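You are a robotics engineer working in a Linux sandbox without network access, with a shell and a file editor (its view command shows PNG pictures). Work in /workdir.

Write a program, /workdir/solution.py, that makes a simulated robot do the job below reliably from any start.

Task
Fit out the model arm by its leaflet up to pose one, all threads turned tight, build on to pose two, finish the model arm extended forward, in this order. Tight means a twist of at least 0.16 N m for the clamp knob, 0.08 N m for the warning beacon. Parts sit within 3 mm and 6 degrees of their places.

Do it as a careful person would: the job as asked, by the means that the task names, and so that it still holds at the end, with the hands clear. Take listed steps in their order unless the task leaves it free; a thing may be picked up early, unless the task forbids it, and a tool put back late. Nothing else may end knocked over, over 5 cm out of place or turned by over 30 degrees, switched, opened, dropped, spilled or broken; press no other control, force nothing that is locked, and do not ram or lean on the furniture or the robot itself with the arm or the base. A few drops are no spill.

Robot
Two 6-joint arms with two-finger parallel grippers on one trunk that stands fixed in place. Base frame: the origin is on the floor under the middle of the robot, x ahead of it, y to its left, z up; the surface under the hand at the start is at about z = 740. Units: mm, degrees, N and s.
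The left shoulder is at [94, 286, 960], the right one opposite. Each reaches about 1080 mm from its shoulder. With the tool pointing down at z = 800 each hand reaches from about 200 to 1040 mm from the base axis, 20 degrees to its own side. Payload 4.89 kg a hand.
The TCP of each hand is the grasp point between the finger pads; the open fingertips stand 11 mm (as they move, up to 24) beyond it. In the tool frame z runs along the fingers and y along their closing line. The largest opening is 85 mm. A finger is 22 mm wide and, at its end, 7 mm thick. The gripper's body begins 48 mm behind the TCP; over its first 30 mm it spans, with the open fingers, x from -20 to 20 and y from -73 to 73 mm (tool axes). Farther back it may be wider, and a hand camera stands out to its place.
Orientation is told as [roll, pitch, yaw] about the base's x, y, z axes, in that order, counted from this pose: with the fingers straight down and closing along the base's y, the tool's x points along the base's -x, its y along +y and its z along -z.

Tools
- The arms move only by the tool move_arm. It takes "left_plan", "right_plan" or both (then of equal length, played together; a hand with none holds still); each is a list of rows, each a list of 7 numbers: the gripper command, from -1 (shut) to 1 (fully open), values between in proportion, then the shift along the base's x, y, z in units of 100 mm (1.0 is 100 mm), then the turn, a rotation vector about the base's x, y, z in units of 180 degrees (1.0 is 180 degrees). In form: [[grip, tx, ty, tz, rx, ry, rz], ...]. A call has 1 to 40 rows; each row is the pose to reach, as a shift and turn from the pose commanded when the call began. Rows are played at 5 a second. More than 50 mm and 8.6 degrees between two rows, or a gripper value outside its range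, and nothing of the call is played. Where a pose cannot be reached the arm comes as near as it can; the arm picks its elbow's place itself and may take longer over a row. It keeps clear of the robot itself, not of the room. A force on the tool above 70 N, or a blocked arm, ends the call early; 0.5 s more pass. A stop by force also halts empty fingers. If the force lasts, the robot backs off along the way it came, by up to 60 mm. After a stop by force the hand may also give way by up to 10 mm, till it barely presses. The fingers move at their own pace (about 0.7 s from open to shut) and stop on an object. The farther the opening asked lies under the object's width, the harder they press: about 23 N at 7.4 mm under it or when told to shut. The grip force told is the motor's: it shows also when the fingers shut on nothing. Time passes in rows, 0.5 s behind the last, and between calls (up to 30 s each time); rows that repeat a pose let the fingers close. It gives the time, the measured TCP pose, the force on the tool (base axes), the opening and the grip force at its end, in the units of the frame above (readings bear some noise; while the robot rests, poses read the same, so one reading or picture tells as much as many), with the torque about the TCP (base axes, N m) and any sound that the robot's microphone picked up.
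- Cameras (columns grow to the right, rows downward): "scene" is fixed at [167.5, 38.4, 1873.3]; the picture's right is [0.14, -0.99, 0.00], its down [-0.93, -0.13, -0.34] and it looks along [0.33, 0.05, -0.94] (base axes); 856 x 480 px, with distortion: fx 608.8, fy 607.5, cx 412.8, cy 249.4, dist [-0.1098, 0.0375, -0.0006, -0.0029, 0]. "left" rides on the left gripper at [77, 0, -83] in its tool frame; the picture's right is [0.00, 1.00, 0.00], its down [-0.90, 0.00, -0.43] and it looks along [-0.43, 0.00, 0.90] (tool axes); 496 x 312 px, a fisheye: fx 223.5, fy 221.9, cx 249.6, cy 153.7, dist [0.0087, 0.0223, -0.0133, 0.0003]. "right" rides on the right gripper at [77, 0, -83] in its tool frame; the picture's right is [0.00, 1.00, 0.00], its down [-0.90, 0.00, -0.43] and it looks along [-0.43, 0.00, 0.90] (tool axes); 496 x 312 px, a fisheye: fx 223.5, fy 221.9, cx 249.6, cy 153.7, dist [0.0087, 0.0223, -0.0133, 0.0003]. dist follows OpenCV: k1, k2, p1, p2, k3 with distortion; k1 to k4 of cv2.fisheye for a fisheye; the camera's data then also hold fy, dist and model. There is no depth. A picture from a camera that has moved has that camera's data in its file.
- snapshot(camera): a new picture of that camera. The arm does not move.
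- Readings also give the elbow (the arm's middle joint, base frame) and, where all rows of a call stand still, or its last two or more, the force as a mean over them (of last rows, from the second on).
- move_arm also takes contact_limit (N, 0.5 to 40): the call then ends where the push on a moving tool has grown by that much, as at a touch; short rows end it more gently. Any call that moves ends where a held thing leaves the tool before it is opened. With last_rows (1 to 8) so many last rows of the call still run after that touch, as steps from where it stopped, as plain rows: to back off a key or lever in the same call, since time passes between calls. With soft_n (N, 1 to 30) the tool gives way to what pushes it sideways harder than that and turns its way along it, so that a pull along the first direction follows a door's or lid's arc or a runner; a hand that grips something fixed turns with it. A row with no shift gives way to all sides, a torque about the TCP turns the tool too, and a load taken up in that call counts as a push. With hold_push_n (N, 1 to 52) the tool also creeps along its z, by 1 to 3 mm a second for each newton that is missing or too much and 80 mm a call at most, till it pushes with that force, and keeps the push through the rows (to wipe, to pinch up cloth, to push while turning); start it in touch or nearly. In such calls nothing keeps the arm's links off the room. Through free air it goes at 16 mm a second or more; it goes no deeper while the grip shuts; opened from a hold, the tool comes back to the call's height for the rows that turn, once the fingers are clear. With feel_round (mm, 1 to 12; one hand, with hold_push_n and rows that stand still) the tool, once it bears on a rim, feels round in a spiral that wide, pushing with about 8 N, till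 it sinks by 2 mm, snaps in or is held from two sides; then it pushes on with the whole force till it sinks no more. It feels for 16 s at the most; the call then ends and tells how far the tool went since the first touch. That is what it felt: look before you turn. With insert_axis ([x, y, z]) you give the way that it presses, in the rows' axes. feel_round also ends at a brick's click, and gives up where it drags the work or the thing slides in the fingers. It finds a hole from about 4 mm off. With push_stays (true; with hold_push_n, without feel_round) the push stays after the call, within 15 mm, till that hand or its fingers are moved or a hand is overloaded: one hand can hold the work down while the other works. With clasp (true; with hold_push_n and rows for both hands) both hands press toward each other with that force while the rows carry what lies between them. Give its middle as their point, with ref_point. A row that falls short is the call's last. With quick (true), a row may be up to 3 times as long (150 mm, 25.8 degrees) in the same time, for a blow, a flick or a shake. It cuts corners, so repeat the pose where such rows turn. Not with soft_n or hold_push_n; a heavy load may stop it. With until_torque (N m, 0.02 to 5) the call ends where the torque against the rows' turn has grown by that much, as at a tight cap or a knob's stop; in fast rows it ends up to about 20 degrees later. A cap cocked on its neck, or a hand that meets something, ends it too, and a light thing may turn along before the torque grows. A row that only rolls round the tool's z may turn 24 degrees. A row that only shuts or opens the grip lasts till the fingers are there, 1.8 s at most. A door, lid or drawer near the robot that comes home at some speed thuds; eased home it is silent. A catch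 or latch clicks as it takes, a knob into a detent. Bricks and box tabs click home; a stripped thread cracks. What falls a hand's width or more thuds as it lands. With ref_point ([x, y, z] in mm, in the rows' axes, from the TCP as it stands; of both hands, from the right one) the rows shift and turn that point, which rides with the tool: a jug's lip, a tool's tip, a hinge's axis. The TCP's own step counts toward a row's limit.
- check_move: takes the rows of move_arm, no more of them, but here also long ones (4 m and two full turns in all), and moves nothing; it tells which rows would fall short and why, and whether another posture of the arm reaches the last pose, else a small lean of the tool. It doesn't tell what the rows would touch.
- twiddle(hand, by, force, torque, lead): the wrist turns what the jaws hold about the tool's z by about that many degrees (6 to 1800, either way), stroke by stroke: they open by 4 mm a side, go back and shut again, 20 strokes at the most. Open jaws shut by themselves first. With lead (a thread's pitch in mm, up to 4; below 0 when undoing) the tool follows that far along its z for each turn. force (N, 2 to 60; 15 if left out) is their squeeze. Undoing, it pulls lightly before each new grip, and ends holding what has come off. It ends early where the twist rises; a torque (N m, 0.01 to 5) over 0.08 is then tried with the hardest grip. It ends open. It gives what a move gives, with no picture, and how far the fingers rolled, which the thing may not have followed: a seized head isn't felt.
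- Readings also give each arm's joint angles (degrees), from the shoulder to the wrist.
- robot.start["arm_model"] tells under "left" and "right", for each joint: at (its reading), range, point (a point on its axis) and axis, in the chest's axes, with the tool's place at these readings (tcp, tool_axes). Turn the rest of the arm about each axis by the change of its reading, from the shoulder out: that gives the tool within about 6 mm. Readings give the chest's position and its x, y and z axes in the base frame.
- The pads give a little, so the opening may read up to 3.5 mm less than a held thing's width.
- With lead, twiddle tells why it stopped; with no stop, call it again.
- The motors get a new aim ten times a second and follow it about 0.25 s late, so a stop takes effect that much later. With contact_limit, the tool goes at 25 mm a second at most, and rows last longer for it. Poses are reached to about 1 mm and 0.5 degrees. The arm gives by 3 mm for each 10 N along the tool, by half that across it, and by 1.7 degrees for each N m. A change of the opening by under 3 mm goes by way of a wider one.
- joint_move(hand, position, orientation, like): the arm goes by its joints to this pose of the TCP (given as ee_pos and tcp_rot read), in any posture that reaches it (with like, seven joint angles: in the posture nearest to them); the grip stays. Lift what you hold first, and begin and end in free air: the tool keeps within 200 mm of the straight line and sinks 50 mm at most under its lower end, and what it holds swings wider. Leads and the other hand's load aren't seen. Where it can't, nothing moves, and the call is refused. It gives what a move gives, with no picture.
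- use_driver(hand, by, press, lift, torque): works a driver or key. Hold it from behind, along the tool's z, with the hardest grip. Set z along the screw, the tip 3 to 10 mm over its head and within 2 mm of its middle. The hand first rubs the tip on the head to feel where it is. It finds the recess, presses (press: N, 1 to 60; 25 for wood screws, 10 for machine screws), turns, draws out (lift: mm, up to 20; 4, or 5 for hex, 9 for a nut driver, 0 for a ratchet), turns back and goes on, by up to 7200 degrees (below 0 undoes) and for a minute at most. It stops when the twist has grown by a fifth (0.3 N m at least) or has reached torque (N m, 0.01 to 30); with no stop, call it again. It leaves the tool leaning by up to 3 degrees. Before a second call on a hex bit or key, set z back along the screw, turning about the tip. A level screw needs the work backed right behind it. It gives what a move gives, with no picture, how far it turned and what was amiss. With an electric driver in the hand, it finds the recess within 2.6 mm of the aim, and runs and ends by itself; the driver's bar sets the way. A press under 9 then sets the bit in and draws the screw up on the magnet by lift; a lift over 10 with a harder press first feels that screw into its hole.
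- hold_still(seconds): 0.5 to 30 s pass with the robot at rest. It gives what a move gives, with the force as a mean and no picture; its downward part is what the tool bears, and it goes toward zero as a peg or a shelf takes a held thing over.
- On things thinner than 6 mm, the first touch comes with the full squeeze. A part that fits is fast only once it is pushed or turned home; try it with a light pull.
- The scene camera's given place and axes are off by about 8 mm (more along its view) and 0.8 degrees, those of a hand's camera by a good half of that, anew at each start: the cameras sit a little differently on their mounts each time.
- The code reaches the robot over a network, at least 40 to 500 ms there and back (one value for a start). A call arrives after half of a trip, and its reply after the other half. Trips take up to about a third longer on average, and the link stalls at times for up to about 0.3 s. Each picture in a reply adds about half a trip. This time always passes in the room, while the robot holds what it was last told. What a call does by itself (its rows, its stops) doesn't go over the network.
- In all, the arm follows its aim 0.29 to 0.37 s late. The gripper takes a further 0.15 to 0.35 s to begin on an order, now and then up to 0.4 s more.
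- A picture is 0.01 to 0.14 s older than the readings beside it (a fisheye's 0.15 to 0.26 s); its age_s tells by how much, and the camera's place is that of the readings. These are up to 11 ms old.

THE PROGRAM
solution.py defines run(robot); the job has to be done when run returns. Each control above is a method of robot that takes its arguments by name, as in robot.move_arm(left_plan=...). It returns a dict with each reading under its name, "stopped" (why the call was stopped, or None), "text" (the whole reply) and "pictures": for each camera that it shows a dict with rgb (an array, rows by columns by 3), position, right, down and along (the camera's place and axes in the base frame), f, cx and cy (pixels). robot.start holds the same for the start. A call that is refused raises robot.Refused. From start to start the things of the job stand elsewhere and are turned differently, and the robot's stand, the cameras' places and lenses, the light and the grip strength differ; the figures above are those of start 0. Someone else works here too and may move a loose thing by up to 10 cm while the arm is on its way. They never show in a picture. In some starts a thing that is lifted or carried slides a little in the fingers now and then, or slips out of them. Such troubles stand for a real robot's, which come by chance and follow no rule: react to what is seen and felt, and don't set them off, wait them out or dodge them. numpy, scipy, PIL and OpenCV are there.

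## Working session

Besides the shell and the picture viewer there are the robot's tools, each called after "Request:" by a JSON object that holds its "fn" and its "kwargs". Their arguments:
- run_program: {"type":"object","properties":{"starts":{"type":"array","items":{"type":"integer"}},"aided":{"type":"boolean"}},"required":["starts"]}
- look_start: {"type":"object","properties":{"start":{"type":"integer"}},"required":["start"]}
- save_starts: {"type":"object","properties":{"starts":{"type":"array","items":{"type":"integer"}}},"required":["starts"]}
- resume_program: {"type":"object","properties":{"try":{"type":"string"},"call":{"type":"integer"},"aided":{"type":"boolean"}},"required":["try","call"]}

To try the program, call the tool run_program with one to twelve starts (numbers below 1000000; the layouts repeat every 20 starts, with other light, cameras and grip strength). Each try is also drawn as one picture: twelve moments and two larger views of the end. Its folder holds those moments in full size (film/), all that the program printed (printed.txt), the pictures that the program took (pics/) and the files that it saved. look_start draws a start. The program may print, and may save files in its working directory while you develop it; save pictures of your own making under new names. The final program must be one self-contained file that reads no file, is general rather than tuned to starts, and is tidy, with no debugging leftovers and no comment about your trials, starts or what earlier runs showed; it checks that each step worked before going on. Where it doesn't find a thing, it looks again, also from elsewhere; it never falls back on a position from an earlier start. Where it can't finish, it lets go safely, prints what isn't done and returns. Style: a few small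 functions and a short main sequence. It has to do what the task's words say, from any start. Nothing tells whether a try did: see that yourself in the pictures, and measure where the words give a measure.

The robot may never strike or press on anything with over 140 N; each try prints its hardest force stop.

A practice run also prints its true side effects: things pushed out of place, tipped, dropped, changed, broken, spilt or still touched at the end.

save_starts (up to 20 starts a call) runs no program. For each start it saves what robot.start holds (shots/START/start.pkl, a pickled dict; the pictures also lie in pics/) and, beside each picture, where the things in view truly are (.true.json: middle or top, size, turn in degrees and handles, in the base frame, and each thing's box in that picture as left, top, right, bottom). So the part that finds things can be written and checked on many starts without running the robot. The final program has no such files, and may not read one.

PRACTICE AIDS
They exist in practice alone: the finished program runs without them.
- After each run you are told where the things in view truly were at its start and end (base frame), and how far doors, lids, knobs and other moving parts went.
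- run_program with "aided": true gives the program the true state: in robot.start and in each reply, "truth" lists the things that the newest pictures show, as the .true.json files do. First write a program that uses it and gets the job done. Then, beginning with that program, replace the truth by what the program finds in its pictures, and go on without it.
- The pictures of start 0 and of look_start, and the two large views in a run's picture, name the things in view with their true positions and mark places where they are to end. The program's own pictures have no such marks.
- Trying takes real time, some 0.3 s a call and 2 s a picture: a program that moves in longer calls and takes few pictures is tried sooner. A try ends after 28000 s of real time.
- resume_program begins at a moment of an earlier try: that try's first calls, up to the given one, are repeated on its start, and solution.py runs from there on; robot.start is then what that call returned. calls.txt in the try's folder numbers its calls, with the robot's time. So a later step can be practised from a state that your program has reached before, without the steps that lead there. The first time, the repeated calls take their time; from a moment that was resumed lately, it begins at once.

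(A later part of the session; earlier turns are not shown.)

```bash
cd /workdir; cat src/d_tfit.py src/e_hand.py
```

```text
# ---------------------------------------------------------------- measuring by edges

def outlines(view, bodies, others, pixels=2.5, keep=None):
    """For each body, points on its edges that the view shows and their directions, in the body's frame."""
    samples = []
    for pose, solids in bodies:
        eye = carry(np.linalg.inv(pose), [view.eye])[0]
        edges = [solid.outline(eye, pixels * np.linalg.norm(solid.middle - eye) / view.camera.focal[0])
                 for solid in solids if solid.colour]
        points, directions = (np.concatenate(lists) for lists in zip(*edges))
        placed = carry(pose, points)
        shown = view.pick_out(view.camera.lit, placed) & ~hidden([*bodies, *others, *view.gripper], view.eye, placed)
        shown &= keep(placed) if keep else True
        samples.append((points[shown], directions[shown]))
    return samples


def edge_normals(view, pose, points, directions):
    """The pixels of edge points, and the unit vectors across the edges in the picture."""
    pixels = view.project(carry(pose, points))
    along = unit(view.project(carry(pose, points + 0.1 * directions)) - pixels)
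    return pixels, along[..., ::-1] * (-1, 1)


def edge_strength(view, pixels, normals, steps):
    """How much the colour changes across the edges, at that many pixels beside them."""
    def colour(across, along):
        at = pixels[:, None] + across[:, None] * normals[:, None] + along * normals[:, None, ::-1] * (-1, 1)
        return cv2.remap(view.rgb, at.astype(np.float32), None, cv2.INTER_CUBIC)
    return np.linalg.norm(sum(colour(steps + 0.75, k) - colour(steps - 0.75, k) for k in (-0.7, 0, 0.7)) / 3, axis=2)


def find_edges(view, pixels, normals, reach):
    """The nearest strong edge across each pixel, and how far it may be trusted."""
    steps = np.arange(-reach - 0.25, reach + 0.3, 0.25)
    strength = edge_strength(view, pixels, normals, steps)
    before, here, after = strength[:, :-2], strength[:, 1:-1], strength[:, 2:]
    nearness = np.exp(-(steps[1:-1] / reach) ** 2)
    merit = np.where((here >= before) & (here > after), np.minimum(here, 80) * nearness, 0)
    best = np.arange(len(pixels)), merit.argmax(1)
    between = (before - after)[best] / np.minimum((before - 2 * here + after)[best], -1e-6)
    trust = np.clip((here[best] - 7) / 25, 0, 1) * (merit[best] > 0)
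    return pixels + (steps[1:-1][best[1]] + 0.125 * between.clip(-1, 1))[:, None] * normals, trust


def fit(views, place, spread, others=(), reaches=(4, 3, 2, 1.5, 1.5), stand=lambda x, view: view.pose, start=None,
        keep=None):
    """The numbers x, each expected within its spread of 0, that lay the edges of place(x) on those in the views.

    Also gives the share of the edges that were found there.
    """
    x = np.zeros(len(spread)) if start is None else np.array(start, float)
    prior = 2.0 / np.square(spread)
    for reach in reaches:
        bodies, seen = place(x), []
        for view in views:
            view = view.moved(stand(x, view))
            for index, (points, directions) in enumerate(outlines(view, bodies, others, keep=keep)):
                if len(points):
                    pixels, normals = edge_normals(view, bodies[index][0], points, directions)
                    seen.append((view, index, points, normals, *find_edges(view, pixels, normals, reach)))
        if not seen:
            return x, 0.0

        def misses(x):
            placed = place(x)
            return np.concatenate([((view.project(carry(placed[index][0], points), stand(x, view)) - found)
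                                    * normals).sum(1) for view, index, points, normals, found, _ in seen])

        trust, miss = np.concatenate([entry[-1] for entry in seen]), misses(x)
        slopes = np.transpose([(misses(x + step) - miss) / 0.01 for step in 0.01 * np.eye(len(x))])
        change = np.zeros(len(x))
        for _ in range(10):
            weighted = slopes.T * trust / (1 + ((miss + slopes @ change) / (0.25 * reach)) ** 2)
            change = -np.linalg.solve(weighted @ slopes + np.diag(prior), weighted @ miss + prior * x)
        x = x + change
    return x, np.mean((trust > 0) & (abs(miss + slopes @ change) < 1))


def edge_scores(views, bodies, motions, others=()):
    """For each small motion of the bodies, how strong their edges show there, from 0 to 1."""
    total, count = np.zeros(len(motions)), 10
    for view in views:
        for (pose, _), (points, directions) in zip(bodies, outlines(view, bodies, others, pixels=4)):
            for chunk in np.array_split(np.arange(len(motions)), len(motions) // 40 + 1) if len(points) else ():
                pixels, normals = edge_normals(view, motions[chunk] @ pose, points, directions)
                strength = edge_strength(view, pixels.reshape(-1, 2), normals.reshape(-1, 2), np.zeros(1))
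                total[chunk] += np.tanh(strength / 30).reshape(len(chunk), -1).sum(1)
            count += len(points)
    return total / count


def best_edges(views, solids, poses, shifts, others=()):
    """Of the poses, each with each shift, the one where the solids' edges show best: its score and it."""
    scores = np.array([edge_scores(views, [(pose, solids)], shifted(np.eye(4), shifts), others) for pose in poses])
    which, shift = np.unravel_index(scores.argmax(), scores.shape)
    return scores.max(), shifted(poses[which], shifts[shift])


def calibrate(world, views, reaches):
    """Fit the base, its joints, the cameras' mounts and the offset between the arms to the views."""
    cameras = list(dict.fromkeys(view.camera for view in views))

    def base(x):
        return frame(x[:3]) @ world.base @ spin(x[3])

    def angles(x):
        return {name: angle + change for (name, angle), change in zip(world.angles.items(), x[4:8])}

    def mounting(x, camera):
        index = cameras.index(camera)
        return x[11 + 6 * index:17 + 6 * index], x[8:11] * index

    spread = [15, 15, 3, 5, 3, 3, 3, 3] + [0.7] * 3 + [3, 3, 7, 0.4, 0.4, 0.4] * 2
    x, share = fit(views, lambda x: world.model(base(x), **angles(x)), spread, reaches=reaches,
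                   stand=lambda x, view: view.camera.pose(view.told, *mounting(x, view.camera)),
                   start=np.r_[np.zeros(8), cameras[1].shift, cameras[0].mount, cameras[1].mount])
    world.base, world.angles = base(x), angles(x)
    for camera in cameras:
        camera.mount, camera.shift = mounting(x, camera)
    return share


def nudged(part, pose, shift=(0, 0, 0), turn=(0, 0, 0)):
    """The part's pose, shifted and turned about its centre along the outer axes."""
    centre = carry(pose, [part.centre])[0]
    return frame(centre + shift, turn) @ frame(-centre) @ pose


def shows(views, part, pose, others):
    """How well the colours agree with the part being there."""
    return match(views, [(pose, part.solids)], np.zeros((1, 3)), others)[0]


def square_turn(view, pose, height):
    """How far a small square at that height on the axis of the pose is turned, by the directions of its edges."""
    steps = np.arange(-10, 10.1, 0.25)
    points = grid(steps, steps, [height])
    pixels = view.project(carry(pose, points)).reshape(len(steps), -1, 2).astype(np.float32)
    along_x, along_y = np.gradient(cv2.GaussianBlur(cv2.remap(view.rgb, pixels, None, cv2.INTER_CUBIC)[..., 1], (0, 0), 1.2))
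    slopes = (along_x + 1j * along_y).ravel()[np.hypot(*points.T[:2]) < 9.5]
    return np.angle((abs(slopes) ** 2 * np.exp(4j * np.angle(slopes))).sum(), deg=True) / 4


def search_loose(world, part, view):
    """Correct the pose of a loose part that is known to some 10 mm."""
    others = world.model()
    pose = best_match([view], lambda pose: [(pose, part.solids)], [part.pose], 12, others)[1]
    yaws = range(-45, 45, 5) if not part.round or abs(pose[2, 2]) < 0.9 else [0]
    poses = [nudged(part, pose, turn=(0, 0, yaw)) for yaw in yaws]
    part.pose = best_edges([view], part.solids, poses, grid(range(-5, 6), range(-5, 6), [0]), others)[1]


def measure_loose(world, part, views):
    """Measure a loose part that is known to 2 mm; tells whether the last of the views shows it."""
    others, pose = world.model(), part.pose
    floor = world.floor(carry(pose, [part.centre])[0])

    def placed(x):
        return part.resting(nudged(part, pose, (*x[:2], 0), (0, 0, x[3])) @ frame(turn=(0, x[4], 0)), floor + x[2])

    lying = abs(pose[2, 2]) < 0.9
    spread = (2, 2, 0.5, 25 if lying or not part.round else 1e-3, 5 if part.dropped and lying else 1e-3)
    x, share = fit(views, lambda x: [(placed(x), part.solids)], spread, others, reaches=(5, 4, 3, 2, 1.5, 1.5))
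    part.pose = placed(x)
    if part.round and part.folds and part.pose[2, 2] > 0.9:
        view = max(views, key=lambda view: (view.eye - part.pose[:3, 3])[2] / np.linalg.norm(view.eye - part.pose[:3, 3]) ** 2)
        part.pose = part.pose @ spin(square_turn(view, part.pose, part.corners[:, 2].max()))
    return share > 0.4 and shows(views[-1:], part, part.pose, others) > 0.62


def measure_held(part, grip, view):
    """Where a held part is in the tool frame now: it may have slid or turned between the pads."""
    def held(x):
        return view.tool @ nudged(part, grip, x[:3], (0, x[3], 0))

    steps = np.arange(-8, 8.1, 0.8)
    slides = grid(steps, [0], steps) @ view.tool[:3, :3].T
    best, slid = best_edges([view], part.solids, [held((0, 0, 0, turn)) for turn in range(-15, 16, 3)], slides)
    spread = np.array([0.7, 0.3, 0.7, 0.7])
    x = fit([view], lambda x: [(held(x), part.solids)], spread)[0]
    if best > 0.1 + edge_scores([view], [(held(x), part.solids)], np.eye(4)[None])[0]:
        grip = np.linalg.inv(view.tool) @ slid
        x = fit([view], lambda x: [(held(x), part.solids)], spread * (3, 1, 3, 5), reaches=(3, 2, 1.5, 1.5))[0]
    return np.linalg.inv(view.tool) @ held(x)


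def measure_joints(world, views):
    """Measure the model's joint angles, each of which may be up to 20 degrees from where it is thought to be."""
    changes = np.arange(-20, 20.1, 0.5)
    for joint in JOINTS:
        poses = np.array([world.links(**{joint: world.angles[joint] + change})[joint] for change in changes])
        scores = edge_scores(views, world.model(beyond=joint), poses @ np.linalg.inv(world.links()[joint]), world.model())
        world.angles[joint] += changes[np.argmax(scores - 0.006 * abs(changes))]

    def angles(x):
        return {name: angle + change for (name, angle), change in zip(world.angles.items(), x)}

    x, share = fit(views, lambda x: world.model(frame(x[4:]) @ world.base, **angles(x)), [3] * 4 + [1] * 3)
    world.angles = angles(x)
    return share


def measure_seat(world, part, views):
    """The part's seat as these views show it, by the edges near it alone."""
    def state(x):
        return dict(base=frame(x[4:]) @ world.base, **{name: angle + change for (name, angle), change in zip(world.angles.items(), x)})

    middle = world.seat(part)[:3, 3]
    x = fit(views, lambda x: world.model(**state(x)), (1, 1, 1, 3, 1.5, 1.5, 1.5), reaches=(4, 3, 2, 1.5, 1.5, 1.2),
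            keep=lambda points: np.linalg.norm(points - middle, axis=1) < (80 if part.link == "base" else 50))[0]
    return world.links(**state(x))[part.link] @ part.seat


def measure_seated(world, part, views):
    """How far the part stands off its seat; None if it isn't there."""
    seat = world.seat(part)
    others = [body for body in world.model() if body[1] is not part.solids]
    pose = best_edges(views, part.solids, [seat], np.outer(np.arange(-3, part.depth + 4), seat[:3, 2]), others)[1]
    x, share = fit(views, lambda x: [(pose @ frame(x), part.solids)], (0.7, 0.7, 3), others)
    pose = pose @ frame(x)
    return (pose - seat)[:3, 3] @ seat[:3, 2] if share > 0.4 and shows(views, part, pose, others) > 0.5 else None
# ---------------------------------------------------------------- a hand

HIGH = 380.0  # above the table, clear of the upright model


class Hand:
    """One arm with its gripper and camera."""

    def __init__(self, robot, side, world):
        self.robot, self.side, self.world = robot, side, world
        self.arm = Kinematics(side, robot.start)
        self.camera = Camera(robot.start["pictures"][side])
        self.reading, self.sounds = robot.start, []
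        self.opening = WIDEST
        self.miss = np.zeros(6)  # the shift and the turn from the pose that is reached to the one commanded
        self.held = self.grip = None  # a part, and its pose in the tool frame
        self.bias = self.read("ee_pos") - View(robot.start["pictures"][side], self.camera, WIDEST).tool[:3, 3]

    def read(self, name):
        return np.array(self.reading[f"{self.side}_{name}"], float)

    @property
    def pose(self):
        return tool_pose(self.read("ee_pos") - self.bias + self.camera.shift, *self.read("tcp_rot"))

    @property
    def commanded(self):
        return frame(self.pose[:3, 3] + self.miss[:3], self.miss[3:]) @ frame(-self.pose[:3, 3]) @ self.pose

    @property
    def gap(self):
        return float(min(self.read("finger_gap"), WIDEST))

    @property
    def holding(self):
        return self.held is not None and self.gap > self.held.width(self.grip[1, :3]) - 6

    def call(self, tool, **arguments):
        """Use one of the robot's tools; tells why it was stopped, if it was."""
        self.reading = getattr(self.robot, tool)(**arguments)
        self.sounds += [line for line in self.reading["text"].splitlines() if line.startswith("heard")]
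        self.miss *= tool == "hold_still"
        return self.reading["stopped"]

    def look(self):
        self.call("hold_still", seconds=0.5)
        view = View(self.robot.snapshot(camera=self.side)["pictures"][self.side], self.camera, self.gap)
        self.bias += 0.3 * (self.pose - view.tool)[:3, 3]
        return view

    def steps_to(self, poses):
        return np.c_[(poses - self.pose)[:, :3, 3], turn_between(self.pose, poses)]

    def play(self, poses, openings=None, **options):
        """One row for each pose. Rows count from the pose commanded last, which is tracked through the arm's play."""
        grips = 2 * np.broadcast_to(self.opening if openings is None else openings, len(poses)) / WIDEST - 1
        rows = np.c_[grips, (self.steps_to(poses) - self.miss) / np.repeat((100, 180), 3)]
        stopped = self.call("move_arm", **{f"{self.side}_plan": rows.tolist()}, **options)
        if not stopped and "hold_push_n" not in options:
            if distance_between(self.pose, poses[-1]) > 1.5:
                self.call("hold_still", seconds=0.5)
            miss = self.steps_to(poses[-1:])[0]
            loaded = np.linalg.norm(self.read("wrist_force")) > 4
            self.miss = miss * (1.0 if loaded else 0.75 if np.linalg.norm(miss[:3]) < 1.6 else 0.0)
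        return stopped

    def follow(self, path, step=40.0, turn=7.5, **options):
        """Move through the poses in rows of even pace; tells why it was stopped, if it was."""
        path = np.array([self.commanded, *path])
        lengths = distance_between(path[:-1], path[1:])
        marks = np.r_[0, np.cumsum(np.maximum(lengths / step, angle_between(path[:-1], path[1:]) / turn) + 1e-6)]
        times = np.linspace(0, marks[-1], int(marks[-1]) + 2)[1:]
        rows = np.tile(np.eye(4), (len(times), 1, 1))
        rows[:, :3, 3] = np.transpose([np.interp(times, marks, path[:, k, 3]) for k in range(3)])
        rows[:, :3, :3] = Slerp(marks, Rotation.from_matrix(path[:, :3, :3]))(times).as_matrix()
        for chunk in np.array_split(rows, (len(rows) + 19) // 20):
            stopped = self.play(np.r_[chunk, chunk[-1:]], **options)
            if stopped:
                return stopped
        return None

    def open(self, opening):
        self.opening = float(np.clip(opening, 0, WIDEST))
        self.play(self.commanded[None])

    def room(self, poses, gap, bodies, load=()):
        """For each pose, the room round each ball of the arm and of its load, and the slack of its joints."""
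        joints, links = self.arm.solve(poses)
        balls = np.r_[gripper_balls(gap), np.reshape(load, (-1, 4))]
        placed = np.dstack([carry(poses, balls[:, :3]), np.tile(balls[:, 3], (len(poses), 1))])
        return self.world.room(np.concatenate([placed, links], 1), bodies), self.arm.slack(joints)

    def ways(self, start, end):
        """Lists of poses to pass through: straight, or away from the model, over it and in front of it."""
        ends, base = np.array([start, end]), self.world.base[:3, 3]
        ways = [[start, end]]
        for away, height, front in itertools.product((0, 50), (0, 110, 180, 260, HIGH), (1000, -150, -260)):
            cleared = shifted(ends, away * unit((ends[:, :3, 3] - base) * (1, 1, 0)))
            raised = shifted(cleared, np.outer(np.maximum(base[2] + height - ends[:, 2, 3], 0), (0, 0, 1)))
            drawn = shifted(raised, np.outer(np.minimum(base[0] + front - cleared[:, 0, 3], 0), (1, 0, 0)))
            ways += [[start, *drawn, end], [start, cleared[0], raised[0], *drawn, raised[1], cleared[1], end]]
        lengths = [sum(distance_between(*pair) for pair in itertools.pairwise(way)).round() for way in ways]
        return [ways[index] for index in np.unique(lengths, return_index=True)[1]]

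    def route(self, end):
        """The shortest roomy path to the pose, or else the roomiest; None if there is none."""
        start, bodies = self.pose, self.world.bodies(but=self.held)
        solids = self.held.solids if self.held else ()
        load = [(*carry(self.grip, [solid.middle])[0], 0.8 * solid.radius) for solid in solids]
        ends = np.array([start, end])
        margins = self.room(ends, self.gap, bodies, load)[0].min(1) - 1
        most, roomiest = min(margins.min(), 5), None
        for way in self.ways(start, end):
            path = np.concatenate([self.arm.sweep(*pair) for pair in itertools.pairwise(way)])
            room, slack = self.room(path, self.gap, bodies, load)
            wanted = np.minimum((margins + 0.05 * distance_between(path[:, None], ends)).min(1), 14)
            if slack.min() > -2 and (room.min(1) > wanted).all():
                return path
            if slack.min() > -2 and room.min() > most:
                most, roomiest = room.min() + 0.5, path
        return roomiest

    def reach_any(self, poses):
        """Go to the first of the poses that there is a way to; tells whether there was one."""
        path = next((path for path in map(self.route, poses) if path is not None), None)
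        if path is not None:
            self.go(path)
        return path is not None

    def travel(self, end):
        if not self.reach_any([end]):
            raise Trouble(f"the {self.side} hand has no clear way")

    def go(self, path, **options):
        """Follow a path that should be free."""
        stopped = self.follow(path, **options)
        if stopped or distance_between(self.pose, path[-1]) > 6:
            raise Trouble(f"the {self.side} hand was held up: {stopped or 'out of reach'}")

    def park(self):
        self.travel(tool_pose((430, 500 * self.arm.sign, self.world.table + HIGH)))

    def look_at(self, target, pitch, yaw=0, distance=210):
        """A view of the target, from as near to that direction as is clear."""
        choices = sorted(itertools.product(range(-60, 21, 10), range(-90, 91, 15), (0, 40, 90, 150)),
                         key=lambda c: abs(c[0] - pitch) + 0.5 * abs(c[1] - yaw) + 0.3 * c[2])[:200]
        poses = np.array([tool_pose(target, 0, c[0], c[1]) for c in choices])
        sights = unit(CAMERA_MOUNT[:3, 2] - 0.15 * CAMERA_MOUNT[:3, 1]) * [[distance + c[2]] for c in choices]
        poses = poses @ shifted(np.eye(4), -sights - CAMERA_MOUNT[:3, 3])
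        room, slack = self.room(poses, self.gap, self.world.bodies(but=self.held))
        if not self.reach_any(poses[(room.min(1) > 20) & (slack > 5)][:6]):
            raise Trouble(f"the {self.side} hand finds no place to look from")
        return self.look()
```

```bash
cd /workdir; cat src/f_plan.py devlog.py devtrace.py dev.py last.sh mk.sh build.sh
```

```text
# ---------------------------------------------------------------- choosing grips

SPARE = 14.0  # how much wider than a thing the fingers open to take it
LOOSE = 8.0  # and to leave it
APPROACH = 70.0  # from how far they come in a straight line
STROKE = 115  # of the wrist on a thread
PITCH = 1.25  # of the threads
LEAD_IN = 4.5  # how far a threaded part slides on before its thread takes
UP = np.array([0.0, 0.0, 1.0])


def grasps(part):
    """Tool poses that grip the part where it lies, across its axis, with the fingertips just off the table."""
    middle = carry(part.pose, [(0, 0, part.middle)])[0]
    height = max(middle[2] - 9, part.foot(part.pose) + 2.5)
    poses = []
    for turn in range(0, 360, 15 if part.round else 90):
        closing = spin(turn)[:3, 1]
        x, y, z = part.pose[:3, :3] @ closing
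        for lean in range(-55, 56, 5) if abs(z) < 0.13 else ():
            aside = np.clip(lean / 4, -9, 9)
            tip = (*middle[:2], height + (11 - abs(aside)) * abs(np.sin(np.radians(lean))))
            pose = tool_pose(tip, 0, lean, np.degrees(np.arctan2(-x, y)))
            poses.append(pose @ frame((aside, 0, -fingertip(part.width(closing)))))
    return np.array(poses).reshape(-1, 4, 4)


def strain(hand, paths, gap, bodies):
    """For each row of tool poses, a cost that grows near things and near joint limits; infinite if it is blocked."""
    slack = hand.arm.slack(hand.arm.solve(paths.reshape(-1, 4, 4))[0]).reshape(paths.shape[:2]).min(1)
    costs = np.where(slack > 0, np.maximum(20 - slack, 0) / 5, np.inf)
    reached = np.flatnonzero(slack > 0)
    if len(reached):
        room = hand.room(paths[reached].reshape(-1, 4, 4), gap, bodies)[0].reshape(len(reached), paths.shape[1], -1)
        costs[reached] += np.square(np.maximum(14 - room.min(1), 0)).sum(1) / 150
        costs[reached[room.min((1, 2)) < 0.5]] = np.inf
    return costs


def awkwardness(poses):
    """A cost that favours a tool that points down, with its camera towards the robot."""
    return 10 * (1 + poses[..., 2, 2]) + 1 - poses[..., 1, 1]


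def approaches(tools):
    return np.stack([backed(tools, distance) for distance in (0, 20, 45, APPROACH)], 1)


def deliveries(tools, way_out, threaded):
    """The poses that each tool pose is reached through along the way out, and turned through on a thread."""
    poses = [shifted(tools, way_out * distance) for distance in (0, 15, 40, APPROACH)]
    if threaded:
        poses += [shifted(tools, way_out * height) @ spin(angle) for angle in range(0, STROKE + 6, 15) for height in (0, 8)]
    return np.stack(poses, 1)


def choose_grip(hands, part, goals, way_out, threaded=False):
    """The best hand and grip to bring the part to one of the goals, with that goal's index; None if none will do."""
    tools, bodies = grasps(part), hands[0].world.bodies(but=part)
    grips = np.linalg.inv(tools) @ part.pose
    ends = goals @ np.linalg.inv(grips)[:, None]
    widths = part.width(grips[:, 1, :3]).round(-1)
    best, choice = np.inf, None
    for hand, width in itertools.product(hands, set(widths)):
        alike = np.flatnonzero(widths == width)
        width = part.width(grips[alike[0], 1, :3])
        taking = np.full(len(tools), np.inf)
        taking[alike] = strain(hand, approaches(tools[alike]), width + SPARE, bodies) + awkwardness(tools[alike])
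        usable = np.isfinite(taking)[:, None] & (ends[..., 2, 2] < (-0.999 if threaded else -0.3))
        if not usable.any():
            continue
        _, first, same = np.unique(ends[usable].round(1) + 0.0, return_index=True, return_inverse=True, axis=0)
        paths = deliveries(ends[usable][first], way_out, threaded)
        costs = strain(hand, paths, width + (SPARE if threaded else LOOSE), bodies)[same] + awkwardness(ends[usable])
        grasp, goal = np.nonzero(usable)
        costs += taking[grasp] - hand.arm.sign * (part.pose[1, 3] + goals[0, 1, 3]) / 600
        if costs.min() < best:
            best, choice = costs.min(), (hand, grips[grasp[costs.argmin()]], goal[costs.argmin()])
    return choice


def choose_move(hands, part):
    """A hand, a grip and the goal that it brings the part to: its seat, or else a better rest on the table."""
    world = hands[0].world
    goals = world.seat(part) @ part.alike()
    choice = choose_grip(hands, part, goals, goals[0, :3, 2], threaded=bool(part.torque))
    if choice and not (part.round and part.folds and part.pose[2, 2] < 0.9):  # a square peg must be seen from above
        return *choice[:2], part.alike()[choice[2]], True
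    spot = frame(world.free_spot(part))
    for rest in part.rests:
        goals = np.concatenate([spot @ spin(yaw) @ rest @ part.alike() for yaw in range(0, 360, 45)])
        choice = choose_grip(hands, part, goals, UP)
        if choice:
            return *choice[:2], goals[choice[2]], False
    raise Trouble(f"no grip takes the {part.name}")


# To turn a joint: the link that is held, its middle along the hinge, distances along it, its thickness and its width.
HOLDS = {"waist": ("shoulder", -5, (45, 55), 20, 46.5), "shoulder": ("shoulder", -5, (55, 65), 20, 45.5),
         "elbow": ("elbow", 15, (45, 55), 17.4, 37), "wrist": ("wrist", 15, (29, 32), None, 36)}


def choose_hold(hands, joint, angle):
    """The best hand and grip to turn a joint to the angle, with the link's width there; None if none will do.

    The fingers close on the link's narrow sides, so that they can twist it without levering on the joints below.
    """
    world = hands[0].world
    link, middle, distances, thickness, breadth = HOLDS[joint]
    stages = [{joint: stage} for stage in np.linspace(world.angles[joint], angle, 5)]
    best, choice = np.inf, None
    for hand, skew in itertools.product(hands, (0, -25, 25, -35, 35, -45, 45)):
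        width = np.dot(abs(spin(skew)[1, :2]), (thickness, breadth)) if thickness else breadth
        holds = np.array([spin(skew) @ tool_pose((0, 0, distance), 0, lean - 90) @ spin(flip)
                          for distance in distances for lean in (0, 10, 20, 35) for flip in (0, 180)])
        holds = shifted(backed(holds, fingertip(width) - 15), (middle, 0, 0))
        costs = np.full(len(holds), abs(skew) / 12 if thickness else 0.0)
        for stage in stages:
            tools = world.links(**stage)[link] @ holds
            paths = approaches(tools) if stage in (stages[0], stages[-1]) else tools[:, None]
            costs += (strain(hand, paths, width + SPARE, world.bodies(**stage)) + 0.3 * awkwardness(tools)) / len(stages)
        if costs.min() < best:
            best, choice = costs.min(), (hand, holds[costs.argmin()], width)
    return choice


# ======== development wrapper
import pickle, time, traceback
np.set_printoptions(precision=2, suppress=True, linewidth=170)
OUT = open("out.txt", "w")
LOG = []
STATES = []
def say(*a): OUT.write(" ".join(map(str, a)) + "\n"); OUT.flush()
class Logger:
    def __init__(s, robot):
        s.r = robot; s.start = robot.start; s.Refused = robot.Refused; s.n = 0; s.time = robot.start.get("time_s", 0); s.truth = robot.start.get("truth")
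        LOG.append(("start", {}, robot.start))
    def __getattr__(s, name):
        f = getattr(s.r, name)
        def g(**k):
            s.n += 1
            o = f(**k); LOG.append((name, k, o)); s.time = o.get("time_s", s.time); s.truth = o.get("truth", s.truth)
            return o
        return g
def dump():
    import zlib
    open("log.z", "wb").write(zlib.compress(pickle.dumps(LOG), 1))
    open("states.z", "wb").write(zlib.compress(pickle.dumps(STATES), 1))

# ---- tracing
import functools as _ft, os
RB = [None]
BENCH = [None]
SEAT = [None]
def _short(o, h):
    extra = " ".join(l for l in o["text"].split("\n") if not l.startswith(("left_", "right_", "chest", "time_s", "left joints", "right joints")))
    return f"F {np.array(o[h+'_wrist_force'])} gap {o[h+'_finger_gap']} " + extra.split("; the commanded")[0]
def tag(): return f"{RB[0].n:4d} {RB[0].time:4.0f}"
def true_of(name, near=None):
    c = [t for t in (RB[0].truth or []) if t["name"] in name]
    if near is not None: c.sort(key=lambda t: np.linalg.norm(t["centre"] - near))
    return c[0] if c else None
def versus(part, pose):
    c = carry(pose, [part.centre])[0]; t = true_of(part.name, c)
    return "" if t is None else f"err {(c - t['centre']).round(1)} y{t['yaw']:.0f} t{t['tilt']}"
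def trace(name, after, owner=None):
    f = getattr(owner, name) if owner else globals()[name]
    def g(*a, **k):
        r = f(*a, **k)
        try: s = after(r, *a, **k)
        except Exception as e: s = "trace failed " + repr(e)
        if s is not None: say(tag(), name, s)
        return r
    setattr(owner, name, g) if owner else globals().__setitem__(name, g)
def rpy_of(T): return Rotation.from_matrix(T[:3,:3]*[-1,1,-1]).as_euler('xyz',degrees=True).round()
def true_angles():
    d = {t["name"].split()[-1]: t["now"] for t in (RB[0].truth or []) if "now" in t and "model" in t["name"]}
    return np.array([d.get("turret", np.nan) - 30] + [d.get(j, np.nan) for j in ("shoulder", "elbow", "wrist")])
def _call(r, h, tool, **k):
    o = h.reading
    if r or "heard" in o["text"] or "reach" in o["text"] or tool == "twiddle" or k.get("contact_limit") in (3.5, 8, 13, 22) and h.held:
        ht = ""
        if h.held is not None and SEAT[0] is not None: ht = "rel " + str((np.linalg.inv(SEAT[0]) @ h.pose @ h.grip)[:3, 3].round(1))
        return f"{h.side[0]} {k.get('contact_limit', '' if tool == 'move_arm' else tool)} {ht} {_short(o, h.side)}"
def _seat(r, w, p, v):
    SEAT[0] = r
    return f"{len(v)} d {(np.linalg.inv(w.seat(p)) @ r)[:3,3].round(1)} {angle_between(w.seat(p), r):.1f}"
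def state():
    b = BENCH[0]; w = b.world
    return copy.deepcopy(dict(base=w.base, angles=w.angles, apart=w.apart.astype(np.float16), cur=b.hand.side, parts={n: {k: v for k, v in vars(p).items() if k in ("pose", "fitted", "dropped", "tight", "doubts")} for n, p in w.parts.items()},
        hands={h.side: dict(cam={k: getattr(h.camera, k) for k in ("mount", "shift", "white")}, held=h.held and h.held.name, **{k: getattr(h, k) for k in ("bias", "opening", "grip", "miss")}) for h in b.hands}))
def mark(name, owner=None):
    f = getattr(owner, name) if owner else globals()[name]
    def g(*a, **k):
        s = state()
        if STATES: s.pop("apart")
        STATES.append((RB[0].n, name, s)); return f(*a, **k)
    setattr(owner, name, g) if owner else globals().__setitem__(name, g)
trace("call", _call, Hand)
trace("calibrate", lambda r, w, v, *a: None if len(v) < 10 else f"{r:.2f} {w.base[:3,3]} {np.array(list(w.angles.values()))} {[c.mount for c in dict.fromkeys(x.camera for x in v)]} {v[7].camera.shift}")
trace("spot_parts", lambda r, w, v: " ".join(f"{p.name[:3]}:" + ("None" if p.pose is None else "%d,%d,t%d" % (*p.pose[:2,3].round(), np.degrees(np.arccos(np.clip(p.pose[2,2],-1,1))))) for p in w.loose()))
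trace("take", lambda r, h, p, g, v: f"== {p.name} {h.side} {rpy_of(h.pose)} gap {h.gap}")
trace("choose_hold", lambda r, H, j, a: f"== {j} {a} " + ("None" if r is None else f"{r[0].side} {r[1][:3,2]} {r[1][:3,3]}"))
trace("measure_loose", lambda r, w, p, v: f"{r} yaw {np.degrees(np.arctan2(p.pose[1,1],p.pose[0,1])):.0f} {versus(p, p.pose)}")
trace("measure_held", lambda r, p, g, v, *a: f"{rpy_of(v.tool)} d {(carry(r,[p.centre])-carry(g,[p.centre]))[0].round(1)} {turn_between(g, r)[1]:.1f} {versus(p, v.tool@r)}")
trace("measure_joints", lambda r, w, v, *a: f"{r:.2f} {np.array(list(w.angles.values())).round(1)} true {true_angles()}")
trace("measure_seat", _seat)
trace("measure_seated", lambda r, w, p, v: f"{p.name} {r if r is None else round(r,2)} {versus(p, w.seat(p))}")
for _n in ("fit_part", "turn_joint", "take", "sight_seat", "check_held", "measure_seated", "measure_joints", "measure_loose", "search_loose", "spot_parts", "free_hand"): mark(_n) if _n != "spot_parts" else None
_init = Bench.__init__
def _bench_init(s, robot):
    _init(s, robot); BENCH[0] = s
Bench.__init__ = _bench_init
_run = run
def run(robot):
    RB[0] = Logger(robot)
    try: _run(RB[0])
    except Exception: say(tag(), traceback.format_exc()[-900:]); print("CRASH", traceback.format_exc()[-120:])
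    finally: say(tag(), "end cpu", time.process_time()); dump()
def print(*a):
    import builtins; builtins.print(*a); say(tag(), "PRINT", *a)
from final import *
import pickle, json, glob, time
from mont import mont
np.set_printoptions(precision=2,suppress=True,linewidth=170)
def truth_pose(part,t):
    R=spin(t['yaw'])@frame(turn=(t['tilt'],0,0))
    mid=(part.corners.min(0)+part.corners.max(0))/2
    return frame(t['centre'])@R@frame(-mid)
def truth_world(things,w=None):
    w=w or World(740.0); knobs=['rear clamp knob','front clamp knob']
    for t in things:
        n=t['name']
        if n=='clamp knob': n=knobs.pop(0)
        if n in w.parts: w.parts[n].pose=truth_pose(w.parts[n],t)
        if n in('model arm shoulder','model arm turret'): w.base=frame((*t['pivot'][:2],740))
    return w
def start_truth(s):
    T={}
    for c in ('left','right','scene'):
        for t in json.load(open(f'shots/{s}/pics/000_{c}.true.json'))['things']: T[t['name'],tuple(t['centre'])]=t
    return list(T.values())
PAL=np.array([(60,0,60),(120,170,130),(0,0,0),(230,230,230),(255,0,0),(255,140,0),(255,255,0),(0,200,0),(0,0,255),(160,0,255)],np.uint8)
def load(run,start=""):
    import zlib
    return pickle.loads(zlib.decompress(open(glob.glob(f'runs/{run:03d}_start{start if start!="" else "*"}')[0]+'/log.z','rb').read()))
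def flip(im): return np.ascontiguousarray(im[::-1,::-1]).astype(np.uint8)
def views_from(L):
    st=L[0][2]; cams={h:Camera(st['pictures'][h]) for h in('left','right')}; last=st; V=[]
    for i,(n,k,o) in enumerate(L[1:]):
        if n=='snapshot':
            if k['camera']!='scene':
                v=View(o['pictures'][k['camera']],cams[k['camera']],min(85,last[k['camera']+'_finger_gap'])); v.side=k['camera']; v.call=i+1; v.truth=o.get('truth'); v.last=last; V.append(v)
        elif 'left_ee_pos' in o: last=o
    return V,cams
def overlay(v,bodies,sc=3,box=None,others=()):
    im=cv2.resize(v.rgb.astype(np.uint8),None,fx=sc,fy=sc,interpolation=cv2.INTER_CUBIC)
    for (pose,_),(P,_) in zip(bodies,outlines(v,bodies,others)):
        for u,w in (v.project(carry(pose,P))+.5)*sc-.5: cv2.circle(im,(int(round(u)),int(round(w))),1,(255,0,255),-1)
    if box is not None:
        c=v.project(np.array(box[0],float)); x,y=np.clip(((c-box[1])*sc).astype(int),0,None); im=im[y:y+2*box[1]*sc,x:x+2*box[1]*sc]
    return flip(im)
class FakeRobot:
    def __init__(s,start): s.start=start
def rpy_of(T): return Rotation.from_matrix(T[:3,:3]*[-1,1,-1]).as_euler('xyz',degrees=True).round()
ORDER=["rear clamp knob","front clamp knob","red motor","stop button","warning beacon",("waist",0),"yellow motor","white encoder",("shoulder",60),"green motor","orange encoder",("elbow",60),"blue motor",("wrist",-30),"force sensor","model hand"]
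def setup(run,start):
    """views with the run's own calibration"""
    import re
    L=load(run,start); V,cams=views_from(L); w=World(740.0)
    line=[l for l in open(f'runs/{run:03d}_start{start}/out.txt') if ' calibrate ' in l][-1]
    A=[np.array(re.split(r'[ ,]+',m.strip()),float) for m in re.findall(r'\[([-0-9., ]+)\]',line)]
    w.base=frame(A[0]); w.angles=dict(zip(w.angles,A[1])); cams['left'].mount=A[2]; cams['right'].mount=A[3]; cams['right'].shift=A[4]
    for v in V[:8]: v.colours
    return L,{v.call:v for v in V},cams,w
def tpose(v,w,name):
    p=w.parts[name]; t=[t for t in v.truth if t['name'] in name][0]; return truth_pose(p,t)
def save(ims,name,cols=3):
    from PIL import Image
    h=max(i.shape[0] for i in ims); wd=max(i.shape[1] for i in ims); rows=-(-len(ims)//cols); M=np.zeros((rows*h,cols*wd,3),np.uint8)
    for k,i in enumerate(ims): M[k//cols*h:k//cols*h+i.shape[0],k%cols*wd:k%cols*wd+i.shape[1]]=i
    Image.fromarray(M).save('v/'+name+'.png')
# usage: sh last.sh RUN START
cat runs/0$1_start$2/out.txt | sed 's/; the commanded pose.*//; s/the force on the tool changed by as much as was asked/HIT/; s/stops so far: [0-9]*, the hardest at [0-9]* N//; s/stopped in row \([0-9]*\) ([a-z]* hand): /r\1 /; s/  */ /g; s/\[ /[/g; s/ \]/]/g; s/ call / /; s/measure_//; s/stopped: the twist at the wrist rose to the torque asked for/TIGHT/; s/; trying again//; s/fingers rolled/rolled/; s/\.\([] ]\)/\1/g'
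./build.sh; cat final.py devlog.py devtrace.py > solution.py; python3 -c "import ast;ast.parse(open('solution.py').read())"
#!/bin/sh
# final file
python3 - <<'P'
import glob
open('final.py','w').write('\n\n'.join(open(f).read().strip('\n')+'\n' for f in sorted(glob.glob('src/*.py'))))
P
```

```bash
cd /workdir; sh last.sh 17 1 | cut -c1-150 | sed -n '1,400p' | awk '/yellow motor/{f=1} f' | head -70
```

```text
 356 812 take == yellow motor left [0 -10 -1] gap 34.7
 364 822 seat 2 d [0.2 0.2 -0.1] 0.1
 369 829 held [0 -10 -0] d [-0.3 0 -0.1] -0.1 err [-0.8 0.1 0.3] y-90 t90
 371 835 l 3.5 rel [-0.4 -0.1 8.6] F [-1.4 -0.3 -0.8] gap 34.7 r9 HIT
 373 840 l 3.5 rel [0 -0.1 6] F [-0.3 1.8 -0.7] gap 34.7 
 374 842 l 8 rel [-0.1 -0.1 0.2] F [-2.4 0.7 -0.4] gap 34.7 heard: snap r9 HIT
 384 857 joints 0.87 [-0.1 -0.2 0.4 0.3] true [-0.1 -0.3 -0 -0]
 384 857 seated yellow motor -0.17 err [-1.3 0.3 -0] y-90 t90
 389 869 loose True yaw 90 err [-1.4 0.1 0.2] y132 t0
 395 881 loose True yaw 90 err [-1.3 0.2 0.2] y132 t0
 399 889 take == white encoder right [-0 35 -60] gap 31.1
 407 902 seat 2 d [-0.1 0.1 -0.1] 0.3
 411 907 held [0 -55 0] d [-4 0.1 1.7] -10.3 err [2.9 -0.7 1.4] y-92 t90
 413 914 r 3.5 rel [-0 -0.4 6.4] F [0.1 -0.9 -1] gap 31.1 
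 416 920 r 3.5 rel [-0.3 -0.2 5] F [-1.7 1 -0.5] gap 31.1 
 417 921 r 8 rel [0.3 -0.2 5] F [-1 0.8 -0.4] gap 31.1 r5 HIT
 418 924 r 13 rel [0.3 0.3 5] F [-1.7 0.8 0.6] gap 31.1 r6 HIT
 419 927 r 22 rel [-0.8 1.1 3.6] F [-0.4 0.3 -1.2] gap 31.1 r12 HIT
 427 939 joints 0.86 [-0.2 -0.3 0.7 0.3] true [-0.1 -0.3 -0 -0]
 427 939 seated white encoder None err [4.5 -10.5 74] y-104 t90
 427 939 PRINT the white encoder is not home
 461 994 spot_parts whi:281,-192,t0 gre:633,176,t90 ora:673,46,t0 blu:615,-38,t90 for:705,-164,t0 mod:630,-151,t0
 467 1018 loose False yaw 90 err [-421.6 -295 -8.8] y-104 t90
 467 1018 PRINT the white encoder is not where it was
 499 1068 spot_parts whi:279,-204,t0 gre:633,179,t90 ora:672,47,t0 blu:618,-39,t90 for:706,-165,t0 mod:629,-153,t0
 504 1090 loose False yaw 90 err [-423.1 -306.2 -8.8] y-104 t90
 504 1090 PRINT the white encoder is not where it was
 536 1140 spot_parts whi:281,-195,t0 gre:635,178,t90 ora:674,45,t0 blu:617,-40,t90 for:706,-163,t0 mod:629,-152,t0
 541 1163 loose False yaw 90 err [-419.1 -297.4 -8.8] y-104 t90
 541 1163 PRINT the white encoder is not where it was
 574 1214 spot_parts whi:279,-196,t0 gre:635,178,t90 ora:673,47,t0 blu:615,-38,t90 for:705,-163,t0 mod:630,-152,t0
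 580 1239 loose False yaw 90 err [-422.3 -298.8 -8.8] y-104 t90
 580 1239 PRINT the white encoder is not where it was
 615 1292 spot_parts whi:280,-183,t0 gre:635,179,t90 ora:673,46,t0 blu:616,-39,t90 for:706,-163,t0 mod:629,-154,t0
 621 1318 loose False yaw 90 err [-425.2 -285.4 -8.8] y-104 t90
 621 1318 PRINT the white encoder is not where it was
 656 1372 spot_parts whi:695,88,t90 gre:635,178,t90 ora:673,46,t0 blu:615,-41,t90 for:706,-164,t0 mod:632,-152,t0
 660 1389 loose True yaw -104 err [-0.9 -0.2 0.1] y-104 t90
 667 1402 loose True yaw -104 err [-0.7 -0 0.5] y-104 t90
 670 1407 take == white encoder left [-0 -25 -14] gap 31.9
 678 1418 seat 2 d [0 -0.1 0] 0.1
 683 1425 held [0 -26 -0] d [-0.1 0 0.6] -5.5 err [-0.6 0.1 0.3] y-89 t91
 686 1433 l 3.5 rel [-0.1 -0 7.5] F [-0.5 0.8 -0.3] gap 31.9 r14 HIT
 688 1437 l 3.5 rel [-0.2 -0.7 7.3] F [-0.5 -1.5 -1] gap 31.9 r8 HIT
 690 1441 l 3.5 rel [-1.6 0.9 8.1] F [-0.7 0.5 -0.3] gap 31.9 r9 HIT
 692 1446 l 3.5 rel [-0.1 -1 7.3] F [-0.6 -0.5 0.6] gap 31.9 r11 HIT
 694 1450 l 3.5 rel [-0.3 -1.5 7.9] F [-0.4 -0.7 0.5] gap 31.9 r10 HIT
 696 1455 l 3.5 rel [1.9 -0.7 7.5] F [0.9 -1.2 0.3] gap 31.9 r11 HIT
 698 1459 l 3.5 rel [1.4 1.5 7.3] F [-0.4 0.3 -0.3] gap 31.9 r10 HIT
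 700 1464 l 3.5 rel [-0.5 0.9 7.6] F [0.3 -0.5 0.5] gap 31.9 r11 HIT
 703 1470 l 3.5 rel [-2.5 0.4 8.1] F [-0.5 -0.2 -0.2] gap 31.9 r10 HIT
 705 1474 l 3.5 rel [-1.9 -1.5 8.2] F [-0.7 0 0.9] gap 31.9 r10 HIT
 707 1479 l 3.5 rel [-1.4 -2.8 8.2] F [-1.2 -0.1 0.7] gap 31.9 r10 HIT
 709 1483 l 3.5 rel [0.9 -1.7 7.7] F [-1.6 0.2 0.5] gap 31.9 r11 HIT
 711 1488 l 3.5 rel [1.7 -1.8 7.8] F [-0.6 -1.3 -0.2] gap 31.9 r10 HIT
 713 1492 l 3.5 rel [2.1 0.2 7.7] F [0.9 -0.1 -1] gap 31.9 r11 HIT
 715 1497 l 3.5 rel [2.8 1.3 7.6] F [-1.6 0.3 -1] gap 31.9 r10 HIT
 717 1501 l 3.5 rel [0.4 2.1 7.9] F [-0.6 0.3 -0.6] gap 31.9 r11 HIT
 719 1506 l 3.5 rel [-0.9 1.9 8.1] F [-0.3 -0.9 -0.8] gap 31.9 r9 HIT
 721 1510 l 3.5 rel [-2.4 0.9 8.2] F [0 0.4 -0.4] gap 31.9 r10 HIT
 724 1514 PRINT the white encoder does not go on
 728 1519 held [-0 -20 -14] d [0 0 0] 0.0 err [-0.1 0 -0.6] y-111 t84
 729 1521 l 4 rel [-9.1 9.3 7.3] F [-4.2 0.8 -0.3] gap 31.9 r1 HIT
 734 1529 loose True yaw -97 err [-3.9 -0.4 4.2] y-118 t19
 734 1529 PRINT no grip takes the white encoder
 734 1529 Traceback (most recent last):
 File "solution.py", line 1600, in run
 try: _run(RB[0])
 ~~~~^^^^^^^
 File "solution.py", line 1506, in run
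```

```bash
cd /workdir; sh last.sh 17 5 | cut -c1-170 | awk '/red motor/{f=1} f' | head -70
```

```text
 243 522 PRINT the red motor was not between the fingers
 281 574 spot_parts red:416,404,t0 sto:549,-147,t0 war:663,339,t0 yel:504,171,t90 whi:655,-253,t0 gre:504,32,t90 ora:362,-146,t0 blu:547,105,t90 for:513,-341,t0 mod:666,-
 283 586 PRINT the right hand was held up: out of reach
 288 592 loose True yaw 160 err [-0.5 -1.8 -0.1] y-20 t0
 297 610 loose False yaw 160 err [-0.5 -1.5 0.5] y-20 t0
 300 614 PRINT the red motor was not between the fingers
 321 646 PRINT the left hand was held up: out of reach
 357 693 spot_parts red:414,403,t0 sto:551,-150,t0 war:661,338,t0 yel:505,170,t90 whi:653,-253,t0 gre:503,35,t90 ora:362,-146,t0 blu:550,108,t90 for:514,-341,t0 mod:664,-
 359 702 PRINT the right hand was held up: out of reach
 365 710 loose True yaw 70 err [-0.5 -1.7 -0.1] y-20 t0
 373 727 loose False yaw 70 err [-0.6 -1.7 0.4] y-20 t0
 375 730 PRINT the red motor was not between the fingers
 412 782 spot_parts red:414,403,t0 sto:550,-148,t0 war:662,337,t0 yel:506,170,t90 whi:656,-254,t0 gre:504,32,t90 ora:364,-146,t0 blu:549,108,t90 for:513,-341,t0 mod:665,-
 418 797 loose True yaw 160 err [-0.6 -1.7 -0.1] y-20 t0
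 426 814 loose True yaw 160 err [-0.8 -1.6 0.7] y-20 t0
 430 820 take == red motor left [0 -15 160] gap 35.1
 431 822 l rel [-161.2 360.9 61.1] F [-0.4 0.1 0.2] gap 0.0 r8 the held thing left the tool
 431 822 PRINT the left hand was held up: r8 the held thing left the tool
 465 870 spot_parts red:435,360,t0 sto:551,-150,t0 war:663,339,t0 yel:504,169,t90 whi:655,-253,t0 gre:504,32,t90 ora:363,-145,t0 blu:551,105,t90 for:513,-341,t0 mod:666,-
 470 886 loose True yaw 159 err [0.3 -1.6 -0.1] y-21 t0
 477 901 loose True yaw 159 err [-0.1 -1.4 0] y-21 t0
 481 907 take == red motor left [0 -15 -111] gap 34.8
 483 911 PRINT the left hand was held up: out of reach
 483 911 Traceback (most recent last):
 File "solution.py", line 1600, in run
 try: _run(RB[0])
 ~~~~^^^^^^^
 File "solution.py", line 1506, in run
 work_through(bench, STEPS[:count + 1])
 ~~~~~~~~~~~~^^^^^^^^^^^^^^^^^^^^^^^^^^
 File "solution.py", line 1499, in work_through
 raise Trouble("it does not work out")
<run_path>.Trouble: it does not work out

 483 911 PRINT CRASH tion.py", line 1499, in work_through
 raise Trouble("it does not work out")
<run_path>.Trouble: it does not work out

 483 911 end cpu 42.370350677
```

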